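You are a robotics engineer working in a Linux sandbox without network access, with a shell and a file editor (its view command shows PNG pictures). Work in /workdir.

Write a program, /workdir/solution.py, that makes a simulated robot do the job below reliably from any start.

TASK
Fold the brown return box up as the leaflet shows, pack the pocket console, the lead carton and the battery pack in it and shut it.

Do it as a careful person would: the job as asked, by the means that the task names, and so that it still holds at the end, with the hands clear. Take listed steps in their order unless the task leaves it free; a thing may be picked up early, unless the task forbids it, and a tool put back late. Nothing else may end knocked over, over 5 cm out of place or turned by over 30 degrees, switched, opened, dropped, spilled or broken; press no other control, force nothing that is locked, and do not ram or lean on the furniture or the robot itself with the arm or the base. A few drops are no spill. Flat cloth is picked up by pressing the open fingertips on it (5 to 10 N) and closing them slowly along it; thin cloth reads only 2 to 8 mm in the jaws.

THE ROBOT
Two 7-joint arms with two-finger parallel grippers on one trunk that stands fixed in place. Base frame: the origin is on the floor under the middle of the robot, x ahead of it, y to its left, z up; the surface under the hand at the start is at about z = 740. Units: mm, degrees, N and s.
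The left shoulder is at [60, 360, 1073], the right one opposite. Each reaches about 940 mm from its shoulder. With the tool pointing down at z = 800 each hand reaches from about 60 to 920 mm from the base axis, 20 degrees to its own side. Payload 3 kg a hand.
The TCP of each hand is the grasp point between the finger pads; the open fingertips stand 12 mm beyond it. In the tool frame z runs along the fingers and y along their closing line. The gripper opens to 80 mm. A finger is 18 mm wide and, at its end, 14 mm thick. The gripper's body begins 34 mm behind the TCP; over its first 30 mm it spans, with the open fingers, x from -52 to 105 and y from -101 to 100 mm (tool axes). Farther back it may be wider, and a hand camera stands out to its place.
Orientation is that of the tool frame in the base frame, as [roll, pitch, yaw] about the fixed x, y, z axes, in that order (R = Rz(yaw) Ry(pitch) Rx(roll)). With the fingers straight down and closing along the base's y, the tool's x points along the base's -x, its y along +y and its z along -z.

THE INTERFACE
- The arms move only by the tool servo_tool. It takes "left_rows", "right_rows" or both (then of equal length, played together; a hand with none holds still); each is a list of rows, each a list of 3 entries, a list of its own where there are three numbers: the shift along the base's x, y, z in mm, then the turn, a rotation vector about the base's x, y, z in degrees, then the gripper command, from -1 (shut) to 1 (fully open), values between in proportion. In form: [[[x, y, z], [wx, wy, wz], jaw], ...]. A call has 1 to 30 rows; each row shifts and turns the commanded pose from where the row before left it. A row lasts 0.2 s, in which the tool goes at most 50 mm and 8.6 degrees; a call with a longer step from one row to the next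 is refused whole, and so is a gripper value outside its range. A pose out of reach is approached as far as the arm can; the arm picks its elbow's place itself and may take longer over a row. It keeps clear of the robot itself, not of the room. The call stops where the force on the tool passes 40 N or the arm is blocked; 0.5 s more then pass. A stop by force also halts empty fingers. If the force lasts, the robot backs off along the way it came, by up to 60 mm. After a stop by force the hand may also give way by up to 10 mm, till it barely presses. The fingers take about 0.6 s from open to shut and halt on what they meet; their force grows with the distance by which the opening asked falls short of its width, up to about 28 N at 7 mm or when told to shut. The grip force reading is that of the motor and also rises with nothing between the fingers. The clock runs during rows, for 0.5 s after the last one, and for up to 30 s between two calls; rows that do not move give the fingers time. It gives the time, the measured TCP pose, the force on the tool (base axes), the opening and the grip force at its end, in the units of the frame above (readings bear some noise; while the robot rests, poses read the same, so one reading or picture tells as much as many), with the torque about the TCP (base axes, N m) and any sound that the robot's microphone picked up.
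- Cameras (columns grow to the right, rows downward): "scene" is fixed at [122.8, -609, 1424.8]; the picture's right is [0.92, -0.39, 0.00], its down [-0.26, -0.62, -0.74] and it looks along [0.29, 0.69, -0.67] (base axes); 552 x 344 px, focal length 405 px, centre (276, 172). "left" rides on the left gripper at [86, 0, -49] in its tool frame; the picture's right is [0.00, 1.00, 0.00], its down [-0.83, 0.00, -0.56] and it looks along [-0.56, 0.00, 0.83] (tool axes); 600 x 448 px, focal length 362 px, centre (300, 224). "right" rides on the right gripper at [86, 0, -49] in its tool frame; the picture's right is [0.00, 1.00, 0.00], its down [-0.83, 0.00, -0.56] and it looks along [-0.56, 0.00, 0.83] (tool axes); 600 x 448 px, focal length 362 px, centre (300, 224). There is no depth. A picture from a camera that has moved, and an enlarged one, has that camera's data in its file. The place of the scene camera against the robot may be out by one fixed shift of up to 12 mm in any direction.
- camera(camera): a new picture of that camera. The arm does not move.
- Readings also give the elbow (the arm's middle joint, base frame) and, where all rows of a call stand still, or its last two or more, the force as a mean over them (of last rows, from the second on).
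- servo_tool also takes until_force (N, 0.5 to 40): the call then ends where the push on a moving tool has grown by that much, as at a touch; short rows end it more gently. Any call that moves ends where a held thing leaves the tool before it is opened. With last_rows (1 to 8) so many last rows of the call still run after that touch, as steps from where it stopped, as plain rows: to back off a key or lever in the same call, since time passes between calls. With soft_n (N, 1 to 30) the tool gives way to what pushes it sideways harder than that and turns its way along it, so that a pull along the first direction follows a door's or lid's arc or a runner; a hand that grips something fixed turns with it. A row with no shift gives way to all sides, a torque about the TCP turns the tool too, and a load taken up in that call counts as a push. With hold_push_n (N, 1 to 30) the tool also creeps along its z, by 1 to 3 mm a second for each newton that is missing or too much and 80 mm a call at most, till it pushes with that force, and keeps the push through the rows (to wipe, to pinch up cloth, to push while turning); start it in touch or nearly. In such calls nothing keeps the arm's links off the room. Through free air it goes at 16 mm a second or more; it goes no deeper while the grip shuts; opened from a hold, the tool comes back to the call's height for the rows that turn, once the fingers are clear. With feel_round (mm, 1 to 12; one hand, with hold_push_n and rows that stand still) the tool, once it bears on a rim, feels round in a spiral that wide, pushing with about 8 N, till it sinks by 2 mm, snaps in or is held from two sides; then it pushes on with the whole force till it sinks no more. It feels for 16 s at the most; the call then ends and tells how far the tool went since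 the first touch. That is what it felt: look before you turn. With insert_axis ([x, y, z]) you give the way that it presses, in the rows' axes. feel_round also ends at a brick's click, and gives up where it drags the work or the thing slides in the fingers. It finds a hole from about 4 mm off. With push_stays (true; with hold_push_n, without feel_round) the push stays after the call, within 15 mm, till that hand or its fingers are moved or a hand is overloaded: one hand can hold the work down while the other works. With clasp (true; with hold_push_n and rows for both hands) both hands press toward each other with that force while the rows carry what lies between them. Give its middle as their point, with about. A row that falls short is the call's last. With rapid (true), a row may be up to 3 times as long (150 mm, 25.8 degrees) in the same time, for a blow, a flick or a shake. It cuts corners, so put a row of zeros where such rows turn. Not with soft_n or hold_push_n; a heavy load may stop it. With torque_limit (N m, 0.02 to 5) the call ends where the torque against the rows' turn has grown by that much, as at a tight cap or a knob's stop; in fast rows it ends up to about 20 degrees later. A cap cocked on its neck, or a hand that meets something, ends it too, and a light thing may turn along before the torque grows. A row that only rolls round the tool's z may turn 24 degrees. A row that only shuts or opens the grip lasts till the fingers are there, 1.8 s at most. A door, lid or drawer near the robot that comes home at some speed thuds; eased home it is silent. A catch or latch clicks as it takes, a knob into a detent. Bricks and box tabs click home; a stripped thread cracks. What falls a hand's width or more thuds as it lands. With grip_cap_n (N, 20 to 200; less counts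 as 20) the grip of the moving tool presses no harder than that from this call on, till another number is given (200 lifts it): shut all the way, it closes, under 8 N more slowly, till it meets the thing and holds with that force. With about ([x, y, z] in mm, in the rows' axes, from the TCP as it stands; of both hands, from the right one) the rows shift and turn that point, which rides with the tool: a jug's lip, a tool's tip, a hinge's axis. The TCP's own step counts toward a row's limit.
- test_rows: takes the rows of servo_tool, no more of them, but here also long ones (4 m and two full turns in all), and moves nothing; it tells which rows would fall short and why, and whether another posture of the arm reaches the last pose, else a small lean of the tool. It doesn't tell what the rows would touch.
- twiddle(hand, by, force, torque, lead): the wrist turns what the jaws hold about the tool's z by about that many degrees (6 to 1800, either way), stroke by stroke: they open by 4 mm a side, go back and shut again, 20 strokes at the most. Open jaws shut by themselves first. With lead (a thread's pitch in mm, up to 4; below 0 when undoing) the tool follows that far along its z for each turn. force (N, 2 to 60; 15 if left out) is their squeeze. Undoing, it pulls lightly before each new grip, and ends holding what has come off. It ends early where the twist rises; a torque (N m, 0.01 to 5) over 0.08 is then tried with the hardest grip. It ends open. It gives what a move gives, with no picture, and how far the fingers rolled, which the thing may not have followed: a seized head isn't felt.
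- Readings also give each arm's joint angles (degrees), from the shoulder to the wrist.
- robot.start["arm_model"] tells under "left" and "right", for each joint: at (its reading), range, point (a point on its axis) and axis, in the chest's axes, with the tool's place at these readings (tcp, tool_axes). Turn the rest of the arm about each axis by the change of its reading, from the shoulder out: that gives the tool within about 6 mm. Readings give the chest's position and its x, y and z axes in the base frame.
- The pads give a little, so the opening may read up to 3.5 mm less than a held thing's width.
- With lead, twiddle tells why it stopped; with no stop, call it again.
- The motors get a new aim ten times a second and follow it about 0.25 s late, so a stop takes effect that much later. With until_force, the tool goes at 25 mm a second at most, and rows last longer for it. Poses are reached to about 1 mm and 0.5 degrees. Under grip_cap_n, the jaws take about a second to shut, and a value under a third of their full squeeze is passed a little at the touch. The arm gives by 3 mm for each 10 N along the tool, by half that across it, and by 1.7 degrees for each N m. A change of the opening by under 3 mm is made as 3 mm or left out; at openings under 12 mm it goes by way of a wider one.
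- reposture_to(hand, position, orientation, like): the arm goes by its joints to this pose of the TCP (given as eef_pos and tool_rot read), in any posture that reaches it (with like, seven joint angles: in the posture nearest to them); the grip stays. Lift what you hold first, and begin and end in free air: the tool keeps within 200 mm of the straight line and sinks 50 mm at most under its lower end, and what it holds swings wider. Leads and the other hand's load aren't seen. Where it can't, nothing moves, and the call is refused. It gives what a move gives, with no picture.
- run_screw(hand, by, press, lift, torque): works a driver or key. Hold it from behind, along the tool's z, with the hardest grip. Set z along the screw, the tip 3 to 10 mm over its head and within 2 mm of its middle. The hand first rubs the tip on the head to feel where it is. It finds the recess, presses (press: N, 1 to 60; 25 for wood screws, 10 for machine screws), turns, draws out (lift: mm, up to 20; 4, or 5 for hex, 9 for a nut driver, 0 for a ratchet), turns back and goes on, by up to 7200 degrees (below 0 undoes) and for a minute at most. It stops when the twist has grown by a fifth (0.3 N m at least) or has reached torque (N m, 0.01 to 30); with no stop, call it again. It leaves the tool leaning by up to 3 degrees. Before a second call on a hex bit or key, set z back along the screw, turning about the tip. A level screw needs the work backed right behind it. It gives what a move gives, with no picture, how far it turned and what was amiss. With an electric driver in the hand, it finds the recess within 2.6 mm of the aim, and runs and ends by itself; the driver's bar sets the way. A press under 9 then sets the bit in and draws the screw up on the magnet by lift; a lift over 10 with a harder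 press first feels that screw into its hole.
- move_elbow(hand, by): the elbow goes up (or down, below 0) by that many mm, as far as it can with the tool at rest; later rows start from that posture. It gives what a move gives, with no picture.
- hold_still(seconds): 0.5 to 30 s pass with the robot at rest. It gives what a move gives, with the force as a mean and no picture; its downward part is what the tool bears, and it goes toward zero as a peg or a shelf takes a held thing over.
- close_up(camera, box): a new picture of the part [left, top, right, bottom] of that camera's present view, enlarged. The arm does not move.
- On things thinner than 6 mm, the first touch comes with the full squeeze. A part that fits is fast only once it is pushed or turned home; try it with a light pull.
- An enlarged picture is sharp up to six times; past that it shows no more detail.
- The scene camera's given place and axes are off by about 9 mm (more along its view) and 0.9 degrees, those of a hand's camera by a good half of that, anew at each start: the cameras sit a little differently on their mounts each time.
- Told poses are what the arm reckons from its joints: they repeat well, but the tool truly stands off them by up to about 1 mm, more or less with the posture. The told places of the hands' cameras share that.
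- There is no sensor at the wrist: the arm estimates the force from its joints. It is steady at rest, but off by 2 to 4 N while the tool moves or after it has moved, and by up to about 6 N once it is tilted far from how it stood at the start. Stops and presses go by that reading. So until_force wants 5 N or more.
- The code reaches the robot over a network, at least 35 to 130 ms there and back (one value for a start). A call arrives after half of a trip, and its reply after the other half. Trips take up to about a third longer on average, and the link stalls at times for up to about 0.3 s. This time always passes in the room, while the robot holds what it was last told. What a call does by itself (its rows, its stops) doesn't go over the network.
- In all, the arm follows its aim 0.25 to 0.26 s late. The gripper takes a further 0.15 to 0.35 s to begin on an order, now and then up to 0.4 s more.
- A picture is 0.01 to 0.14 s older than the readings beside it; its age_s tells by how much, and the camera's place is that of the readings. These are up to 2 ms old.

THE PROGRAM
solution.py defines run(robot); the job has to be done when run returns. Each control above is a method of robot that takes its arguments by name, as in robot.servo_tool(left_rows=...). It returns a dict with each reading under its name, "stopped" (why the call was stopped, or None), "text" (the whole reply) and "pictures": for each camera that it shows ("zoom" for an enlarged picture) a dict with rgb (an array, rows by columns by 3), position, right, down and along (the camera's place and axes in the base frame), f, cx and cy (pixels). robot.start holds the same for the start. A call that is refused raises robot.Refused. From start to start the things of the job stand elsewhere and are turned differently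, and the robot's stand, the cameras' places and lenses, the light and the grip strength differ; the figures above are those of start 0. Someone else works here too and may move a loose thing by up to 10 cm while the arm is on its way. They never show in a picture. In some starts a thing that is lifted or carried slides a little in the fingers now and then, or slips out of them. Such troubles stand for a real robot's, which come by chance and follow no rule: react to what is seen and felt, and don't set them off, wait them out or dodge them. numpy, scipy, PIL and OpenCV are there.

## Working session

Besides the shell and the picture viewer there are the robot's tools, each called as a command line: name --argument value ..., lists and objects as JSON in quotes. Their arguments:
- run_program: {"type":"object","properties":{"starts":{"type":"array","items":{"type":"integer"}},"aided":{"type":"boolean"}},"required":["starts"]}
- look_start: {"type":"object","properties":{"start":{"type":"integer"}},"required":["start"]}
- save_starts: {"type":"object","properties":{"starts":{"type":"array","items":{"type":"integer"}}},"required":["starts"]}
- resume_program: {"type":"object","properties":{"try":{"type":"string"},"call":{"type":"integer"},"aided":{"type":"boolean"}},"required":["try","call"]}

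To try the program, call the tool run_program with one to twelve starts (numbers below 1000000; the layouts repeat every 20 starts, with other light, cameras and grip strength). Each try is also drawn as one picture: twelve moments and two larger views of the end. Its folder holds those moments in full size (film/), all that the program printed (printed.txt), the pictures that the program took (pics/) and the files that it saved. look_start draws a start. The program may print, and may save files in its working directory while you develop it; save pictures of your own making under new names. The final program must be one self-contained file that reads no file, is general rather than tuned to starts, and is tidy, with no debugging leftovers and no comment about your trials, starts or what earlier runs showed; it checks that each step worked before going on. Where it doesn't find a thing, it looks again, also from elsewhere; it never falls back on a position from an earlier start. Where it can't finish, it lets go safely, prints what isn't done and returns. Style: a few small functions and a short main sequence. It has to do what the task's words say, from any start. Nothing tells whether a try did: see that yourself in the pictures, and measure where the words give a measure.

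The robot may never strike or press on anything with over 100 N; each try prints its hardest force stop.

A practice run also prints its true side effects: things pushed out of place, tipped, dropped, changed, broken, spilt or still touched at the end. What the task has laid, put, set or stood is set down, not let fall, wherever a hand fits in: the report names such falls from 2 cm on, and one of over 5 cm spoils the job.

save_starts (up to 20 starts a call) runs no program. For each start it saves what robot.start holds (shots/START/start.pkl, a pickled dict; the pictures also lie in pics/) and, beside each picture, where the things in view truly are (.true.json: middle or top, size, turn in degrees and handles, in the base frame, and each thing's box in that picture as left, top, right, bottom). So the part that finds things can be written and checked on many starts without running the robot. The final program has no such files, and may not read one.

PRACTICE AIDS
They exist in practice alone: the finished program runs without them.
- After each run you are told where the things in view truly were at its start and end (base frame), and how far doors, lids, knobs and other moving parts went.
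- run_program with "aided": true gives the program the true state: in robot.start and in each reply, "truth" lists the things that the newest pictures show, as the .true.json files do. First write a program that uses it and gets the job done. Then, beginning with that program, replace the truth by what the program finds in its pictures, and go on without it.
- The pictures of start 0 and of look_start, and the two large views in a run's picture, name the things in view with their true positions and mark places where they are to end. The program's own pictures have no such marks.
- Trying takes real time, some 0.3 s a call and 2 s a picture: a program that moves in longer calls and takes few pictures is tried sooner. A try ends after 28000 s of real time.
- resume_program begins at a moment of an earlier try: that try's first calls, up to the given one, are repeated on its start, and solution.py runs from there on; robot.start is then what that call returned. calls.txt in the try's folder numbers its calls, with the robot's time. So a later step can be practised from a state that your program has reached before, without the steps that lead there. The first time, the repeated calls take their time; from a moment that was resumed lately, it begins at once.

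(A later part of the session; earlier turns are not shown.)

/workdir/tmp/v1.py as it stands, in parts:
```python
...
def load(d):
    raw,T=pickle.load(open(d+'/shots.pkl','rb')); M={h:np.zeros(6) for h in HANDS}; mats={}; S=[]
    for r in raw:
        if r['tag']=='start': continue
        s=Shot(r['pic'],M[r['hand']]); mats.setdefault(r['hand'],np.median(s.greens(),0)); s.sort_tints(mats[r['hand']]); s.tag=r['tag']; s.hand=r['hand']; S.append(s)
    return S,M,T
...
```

```bash
cd /workdir && for n in 028 029 030; do echo "=== $n"; grep -v '^import\|^from' runs/${n}_start5/solution.py; done; F='s/ (wL|wR|fl|bw|lid|eb.)=[-0-9]+//g; s/l:\[[^]]*\] F\[[^]]*\] o[0-9.]+ //; s/\| .*//; s/ t=[0-9.]+//'; tail -32 runs/027_start5/log.txt | sed -E "$F" | cut -c1-130; for n in 030 031; do echo == $n; grep '^#' runs/${n}_start5/log.txt | sed -E "$F" | cut -c1-130; done; grep -l "fl\b\|270.5" runs/03[2-9]_start5/solution.py; python3 -c "
import json
for t in json.load(open('shots/14/pics/000_scene.true.json'))['things']:
    if 'leaf' in t['name']: print(t)"
```

```text
=== 028
def run(robot):
    b=Bot(robot); b.frame(); b.show('start')
    roll_front(b)
    log(time.time()-b.t0)
=== 029
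def run(robot):
    b=Bot(robot); b.pic('scene'); b.frame(); b.show('start')
    U=-15
    def B(v,z,roll,w,u=U): return TP((u,v,z),tool(180,0,-roll),(0,-w/2,12),w/40-1)
    b.jaw['right']=22/40-1
    for w in (16,12,0):
        try: mv(b,right=[(*B(-78-.0,16,0,max(w,10))[:2],w/40-1)])
        except SystemExit: pass
        b.pic('scene'); b.show('shut%d'%w)
    b.hold(2); b.pic('scene'); b.show('held')
    mv(b,right=[here(b,'right',0,-.3)]); b.pic('scene'); b.show('open')
    mv(b,right=[here(b,'right',70)],left=[here(b,'left',100)]); b.pic('scene'); b.show('up')
    b.pic('right'); b.pic('left'); b.show('up')
    log(b.T)
=== 030
def run(robot):
    b=Bot(robot); b.pic('scene'); b.frame(); b.show('start')
    U=-15
    def O(v,z,roll,w,jaw=None,u=U): return TP((u,v,z),tool(180,0,roll),(0,w/2,0),w/40-1 if jaw is None else jaw)
    b.jaw['right']=22/40-1
    mv(b,left=[here(b,'left',15),TP((0,200,80),tool(-90,45))]); b.pic('scene'); b.show('left away')
    log(O(-78,30,0,22)[0])
    mv(b,mm=4,deg=3,right=[O(-80,32,15,26)]); b.pic('scene'); b.show('rolled',['right'])
    for roll,w in ((15,20),(10,16),(5,13),(0,10),(-4,10),(0,10)):
        mv(b,mm=4,deg=2,right=[O(-80,32,roll,w,-1)]); b.pic('scene'); b.show(f'pinch {roll}',['right'])
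    b.hold(2); b.pic('scene'); b.show('held')
    mv(b,right=[here(b,'right',0,.2)]); b.pic('scene'); b.show('open')
    mv(b,right=[here(b,'right',70)]); b.pic('scene'); b.show('up')
    b.pic('right'); b.pic('left'); b.show('up')
#0 start r:[-134.7   -4.3  125.3] F[0.6 1.  2.1] o0.0 sL=90 sR=89 efL=-18 efR=-13 
#11 rest sL=90 sR=88 efL=-18 efR=-13 
#20 rest sL=88 sR=88 efL=-18 efR=-13 
#32 rest r:[-54.6 -76.2  90.7] F[-0.6  0.7 -0.4] o23.8 sL=88 sR=88 efL=82 efR=-13 
#41 rest r:[ 54.2 -76.7  90.6] F[-1.6 -1.2  0.5] o23.8 sR=88 efL=82 efR=82 
#43 ears r:[ 54.2 -76.3  90.3] F[-2.4 -0.2  1.4] o23.8 sR=88 efL=82 efR=82 
#46 pinned r:[ -16.  -228.3   17.9] F[0.5 0.1 2.1] o35.8 sL=88 sR=88 efL=82 efR=82 
#48 preload3 r:[ -15.4 -214.5   13.9] F[-0.8 -5.1  5.3] o34.4 sL=88 sR=88 efL=82 efR=82 
#49 preload5 r:[ -15.2 -213.1   13.8] F[-1.1 -7.5  5.5] o33.9 sL=88 sR=88 efL=82 efR=82 
#51 lift r:[ -15.4 -204.    47.4] F[-0.8 -9.6  2.8] o33.9 sL=88 sR=88 efL=82 efR=82 fw=7 wt=13 iw=12 
#53 roll r:[ -15.7 -140.7   80.3] F[ 1.3 -0.9  2. ] o35.8 sL=88 sR=88 efL=82 efR=82 wt=12 iw=-2 
#55 roll r:[ -15.4 -105.    75.5] F[0.3 0.6 2.4] o57.7 sL=88 sR=88 efL=82 efR=82 wt=12 iw=-2 
#57 roll r:[-15.  -86.8  70.2] F[0.7 1.8 2.7] o57.7 sL=88 sR=88 efL=82 efR=82 wt=12 iw=-2 
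#59 roll r:[-16.  -73.7  61.9] F[ 0.  -0.3  1.7] o57.7 sL=88 sR=88 efL=82 efR=82 wt=12 iw=-2 
#61 roll r:[-15.3 -67.4  64.2] F[-0.7  0.2  2.2] o43.7 sL=88 sR=88 efL=82 efR=82 wt=12 iw=-2 
#63 roll r:[-15.5 -65.3  56.1] F[0.4 0.3 1. ] o39.8 sL=88 sR=88 efL=82 efR=82 wt=12 iw=-2 
#65 roll r:[-15.4 -64.8  50.3] F[0.3 0.  0.4] o35.8 sL=88 sR=88 efL=82 efR=82 wt=12 iw=-2 
#67 roll r:[-15.2 -63.9  44.1] F[ 0.3 -0.3  0.5] o32.8 sL=88 sR=88 efL=82 efR=82 wt=12 iw=-2 
#69 roll r:[-14.5 -63.4  30.7] F[-2.1 -6.7  5.1] o32.8 sL=88 sR=88 efL=82 efR=82 wt=12 iw=-2 
#71 roll r:[-15.6 -68.1  29.9] F[-1.3 -2.6 -0.6] o21.8 sL=88 sR=88 efL=82 efR=82 wt=12 iw=-2 
#73 roll r:[-14.9 -71.2  30.1] F[0.1 0.6 0.2] o13.7 sL=88 sR=88 efL=82 efR=82 wt=12 iw=-2 
#75 shut r:[-15.1 -73.5  30.2] F[-1.2 -0.3  1.1] o0.0 sL=88 sR=88 efL=82 efR=82 wt=12 iw=-2 
264.6908073425293
== 030
#1 start r:[-15.6 -68.1  30.7] F[-0.3 -0.5  1.5] o22.1 sL=90 sR=90 efL=90 fw=89 wt=94 iw=65 
#2 STOPPED r:[-15.4 -68.2  31. ] F[0.1 0.1 0.8] o22.1 sL=90 sR=90 efL=90 fw=89 wt=95 iw=64 
#3 left away r:[-15.4 -68.2  31. ] F[0.1 0.1 0.8] o22.1 sL=90 sR=90 efL=90 fw=89 wt=95 iw=64 
#5 rolled r:[-14.9 -93.   35.2] F[-0.6 -0.8  1.6] o27.4 sL=90 sR=90 efL=90 fw=89 wt=96 iw=63 
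#7 pinch 15 r:[-14.4 -89.3  35.4] F[-0.2 -0.   2.8] o13.2 sL=90 sR=90 efL=90 fw=90 wt=70 iw=110 
#9 pinch 10 r:[-14.8 -88.4  34.3] F[-1.9 -0.2  1.6] o11.5 sL=90 sR=90 efL=90 fw=90 wt=71 iw=109 
#11 pinch 5 r:[-14.7 -86.9  33.5] F[-0.1 -0.3  5.2] o10.1 sL=90 sR=90 efL=90 fw=90 wt=71 iw=109 
#13 pinch 0 r:[-14.5 -85.5  33.4] F[-0.6 -1.3  7.2] o9.2 sL=90 sR=90 efL=90 fw=90 wt=71 iw=109 
#15 pinch -4 r:[-14.1 -85.5  33.4] F[-0.4 -1.3  6.1] o9.2 sL=90 sR=90 efL=90 fw=90 wt=72 iw=108 
#17 pinch 0 r:[-14.5 -84.5  33.5] F[ 0.1 -0.3  5.6] o9.2 sL=90 sR=90 efL=90 fw=90 wt=72 iw=108 
#19 held r:[-14.6 -84.6  33.4] F[ 0.2 -0.5  5.7] o9.2 sL=90 sR=90 efL=90 fw=90 wt=73 iw=108 
#21 open r:[-14.7 -84.7  33.4] F[-0.1 -1.1  1. ] o48.2 sL=90 sR=90 efL=90 fw=90 wt=75 iw=104 
#23 up r:[-14.6 -85.1 101.3] F[-1.3  1.6  0.8] o48.2 sL=90 sR=90 efL=90 fw=90 wt=75 iw=104 
#25 up r:[-14.6 -85.1 101.3] F[-1.3  1.6  0.8] o48.2 sL=90 efL=90 fw=90 wt=75 iw=104 
== 031
#1 start r:[-15.1 -73.9 101.4] F[-1.3  1.6  0.8] o48.2 sL=90 sR=90 efL=90 fw=90 wt=75 iw=104 
#3 above r:[-15.2 -68.8  71.8] F[-0.1  0.5  0.7] o0.0 sL=90 sR=90 efL=90 fw=90 wt=75 iw=104 
#5 press 56 r:[-15.1 -69.   68.2] F[-0.6 -1.6  1.8] o0.0 sL=90 sR=90 efL=90 fw=90 wt=75 iw=104 
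#7 press 54 r:[-15.5 -68.9  67. ] F[-0.6 -1.2  3.4] o0.0 sL=90 sR=90 efL=90 fw=90 wt=78 iw=101 
#9 press 52 r:[-15.4 -68.8  66.5] F[-1.4 -1.6  7.5] o0.0 sL=90 sR=90 efL=90 fw=90 wt=80 iw=98 
#11 press 50 r:[-14.4 -68.4  65.7] F[-0.9  0.3 11.1] o0.0 sL=90 sR=90 efL=90 fw=90 wt=81 iw=98 
#13 press 48 r:[-14.  -68.3  65.4] F[-0.5  0.1 14.2] o0.0 sL=90 sR=90 efL=90 fw=90 wt=81 iw=98 
#15 press 46 r:[-14.  -68.4  64.7] F[-1.8 -1.5 21.2] o0.0 sL=90 sR=90 efL=90 fw=90 wt=85 iw=94 
#17 up r:[-15.1 -69.1 112. ] F[ 0.3 -0.8  1.7] o0.0 sL=90 sR=90 efL=90 fw=90 wt=85 iw=94 
#19 up r:[-15.  -69.1 111.9] F[-0.8 -0.2  1.9] o0.0 sL=90 sR=90 efL=90 fw=90 wt=85 iw=94 
#21 look r:[  -9.2 -199.8  161.3] F[-0.8 -0.5  2.3] o0.0 sL=90 sR=90 efL=90 fw=90 wt=85 iw=94 
runs/032_start5/solution.py
runs/037_start5/solution.py
runs/038_start5/solution.py
{'name': 'box leaflet', 'centre': [731.0, 131.0, 873.0], 'size': [420.0, 193.0, 265.0], 'yaw': -87.0, 'tilt': 0, 'foot_top_z': [740.0, 1005.0], 'box': [223, 58, 375, 196]}
```

```bash
cd /workdir && grep -v '^import\|^from' runs/038_start5/solution.py; grep '^#' runs/038_start5/log.txt | sed -E 's/ (sL|sR|ef.|eb.|fw|wt|iw)=[-0-9]+//g; s/ t=[0-9.]+//' | cut -c1-170 | head -16; python3 - <<'E'
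import pickle
s=pickle.load(open('/workdir/shots/5/start.pkl','rb'))
print(s['arm_model']['left'])
E
```

```text
RL=tool(-90,30); RR=tool(90,30)
def run(robot):
    b=Bot(robot); b.pic('scene'); b.frame(); b.show('start')
    R=tool(180)
    mv(b,right=[TP((0,-73,40),R,(0,0,0),0)]); mv(b,right=[here(b,'right',0,-1)]); b.c=np.array([425.,0,740]); b.B=Rz(0)
    mv(b,mm=10,deg=2,right=[TP((0,-73,40),R,(0,0,0))]); mv(b,right=[here(b,'right',0,0)]); mv(b,right=[here(b,'right',100)])
    b.pic('scene'); b.frame(); b.show('dragged')
    mv(b,left=[TP((-35,330,150),tool(180),jaw=-1)])
    pin(b,'right',28,195,RR,d=8,up=130); b.show('pinned')
    f=Fold((-35,270.5),90,43,tool(180))
    lift(b,'left',f,cam='scene')
    for a,r in ((70,8),(80,14),(90,20),(100,20),(110,20)):
        f.R=tool(180,0,r); mv(b,mm=5,deg=3,left=[f.arc(a,7)])
    mv(b,mm=15,left=[f.P(40,50),f.P(60,120)]); b.pic('scene'); b.show('flap rest')
    unpin(b,'right',20); b.pic('scene'); b.frame(); pin(b,'right',-20,180,RR,d=8,up=20); b.show('pinned')
    fR=Fold((91.5,215),0,45,RL).pad(); fL=Fold((-91.5,195),180,45,RR)
    mv(b,left=[TP((130,330,150),RL),fR.P(60,100)])
    lift(b,'left',fR,cam='scene'); mv(b,mm=15,left=[fR.P(60,40),fR.P(60,110)]); unpin(b,'right',100)
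    b.pic('scene'); b.frame(); b.show('far rest')
    mv(b,right=[fL.P(55,100)]); pin(b,'left',0,215,RL,up=80); b.show('pinned')
    lift(b,'right',fL,cam='scene'); mv(b,mm=15,right=[fL.P(60,40),fL.P(60,60)]); unpin(b,'left',100)
    b.pic('scene'); b.frame(); b.show('near rest')
    fR=Fold((91.5,212),0,45,tool(180,25),gap=20); fL=Fold((-91.5,200),180,45,RR)
    mv(b,left=[fR.P(60,100),fR.P(56,10)],right=[fL.P(60,60),fL.P(56,8)])
    for A in (np.arange(15,61,15),np.arange(70,121,10),np.arange(130,151,10)):
        mv(b,mm=6,left=[fR.arc(a,10) for a in A],right=[fL.arc(a,10) for a in A]); b.pic('scene'); b.show(f'sq{A[-1]}')
    b.hold(6); b.pic('scene'); b.show('held')
    A=np.arange(140,69,-10); mv(b,mm=10,left=[fR.arc(a,9) for a in A],right=[fL.arc(a,9) for a in A])
    mv(b,left=[fR.P(30,110)],right=[fL.P(30,110)]); b.pic('scene'); b.pic('left'); b.pic('right'); b.show('rest'); joints(b)
#1 start l:[132.1 329.5 215.1] F[-0.7  0.3 -0.8] o0.0 r:[ -0.3 -73.5 140.1] F[-0.6  1.1  0.5] o39.5 | [380.0, 21.0, 742.0] y0.0 t0
#7 dragged l:[ 87.1 349.6 215.1] F[-1.1  1.6 -1.2] o0.0 r:[ -0.7 -74.1 140.1] F[-0.3 -0.2  2.4] o39.5 | [425.0, 1.0, 742.0] y0.0 t0
#10 pinned l:[-43.4 329.6 162.3] F[ 0.4  1.8 -0.8] o0.0 r:[ 29.7 196.5  17. ] F[-1.5 -0.8 14.2] o79.8 | [425.0, 1.0, 742.0] y0.0 t0
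#13 preload3 0.8 l:[-43.4 326.1  12.6] F[-0.6  7.5  2.9] o0.0 r:[ 29.8 196.4  17. ] F[-1.7 -1.3 14.4] o79.8 | [426.0, 1.0, 742.0] y0.0 t0
#15 lifted10 l:[-43.6 325.2  18.6] F[-1.9  5.6 -2.6] o0.0 fl=8 | [426.0, 0.0, 742.0] y0.0 t0
#17 lifted20 l:[-43.9 323.9  24.5] F[ 0.2  7.6 -3.7] o0.0 fl=16 | [426.0, 0.0, 742.0] y0.0 t0
#19 lifted30 l:[-43.6 321.5  31.1] F[ 0.8  6.2 -3.9] o0.0 fl=25 | [426.0, 0.0, 742.0] y0.0 t0
#21 lifted40 l:[-43.7 317.7  37.8] F[ 0.3  7.4 -2.3] o0.0 fl=35 | [427.0, 0.0, 742.0] y0.0 t0
#23 released l:[-43.8 335.9  12.7] F[0.1 0.4 0.6] o0.0 fl=12 | [427.0, 0.0, 742.0] y0.0 t0
#24 raised l:[-43.6 303.2  44. ] F[-0.3  3.6 -2.8] o0.0 fl=62 | [427.0, 0.0, 742.0] y0.0 t0
#31 flap rest l:[-43.5 348.2 127.9] F[ 0.1  0.1 -1.5] o0.0 r:[ 30.1 195.7  17.3] F[ 0.2 -2.3 13.7] o79.8 fl=53 | [427.0, 0.0, 742.0] y0.0 t0
#35 pinned l:[-45.3 349.  127.6] F[ 0.   0.2 -1.6] o0.0 r:[-18.5 181.3  17.1] F[-2.3 -2.3 17. ] o79.8 fl=53 | [427.0, 0.0, 742.0] y0.0 t0
#42 preload9 2.5 l:[ 92.7 213.6  17.3] F[11.2  2.   0. ] o80.1 r:[-19.  181.5  17.1] F[-3.3 -2.1 17.5] o79.8 fl=53 | [427.0, 0.0, 742.0] y1.0 t0
#44 lifted10 l:[ 91.7 214.   22.7] F[10.1  0.3 -2.9] o80.1 wR=7 fl=53 | [426.0, 1.0, 742.0] y1.0 t0
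#46 lifted20 l:[ 90.3 214.3  29. ] F[ 8.2  3.  -3.3] o80.1 wR=16 fl=53 | [426.0, 1.0, 742.0] y1.0 t0
#48 lifted30 l:[ 85.6 212.9  33.6] F[ 5.1  0.9 -7.1] o80.1 fl=53 | [426.0, 1.0, 742.0] y1.0 t0
{'at': [26.56, -0.66, 8.95, 129.32, 0.13, 51.31, 35.46], 'range': [[-164.0, 164.0], [-99.0, 99.0], [-164.0, 164.0], [6.0, 174.0], [-164.0, 164.0], [-33.0, 179.0], [-209.0, 119.0]], 'point': [[60.0, 360.0, 0.0], [60.0, 360.0, 0.0], [56.8, 361.6, 316.0], [123.9, 313.7, 316.9], [410.1, 109.8, 141.4], [410.1, 109.8, 141.4], [481.8, 58.8, 34.5]], 'axis': [[0.0, 0.0, -1.0], [0.4472, 0.8944, 0.0], [0.0103, -0.0051, -0.9999], [0.5809, 0.814, 0.0018], [-0.6362, 0.4527, 0.6248], [0.5798, 0.8148, 0.0], [-0.0004, 0.0003, 1.0]], 'slides': [False, False, False, False, False, False, False], 'tcp': [481.9, 58.8, -65.5], 'tool_axes': [[-1.0, -0.0004, -0.0004], [-0.0004, 1.0, -0.0003], [0.0004, -0.0003, -1.0]]}
```

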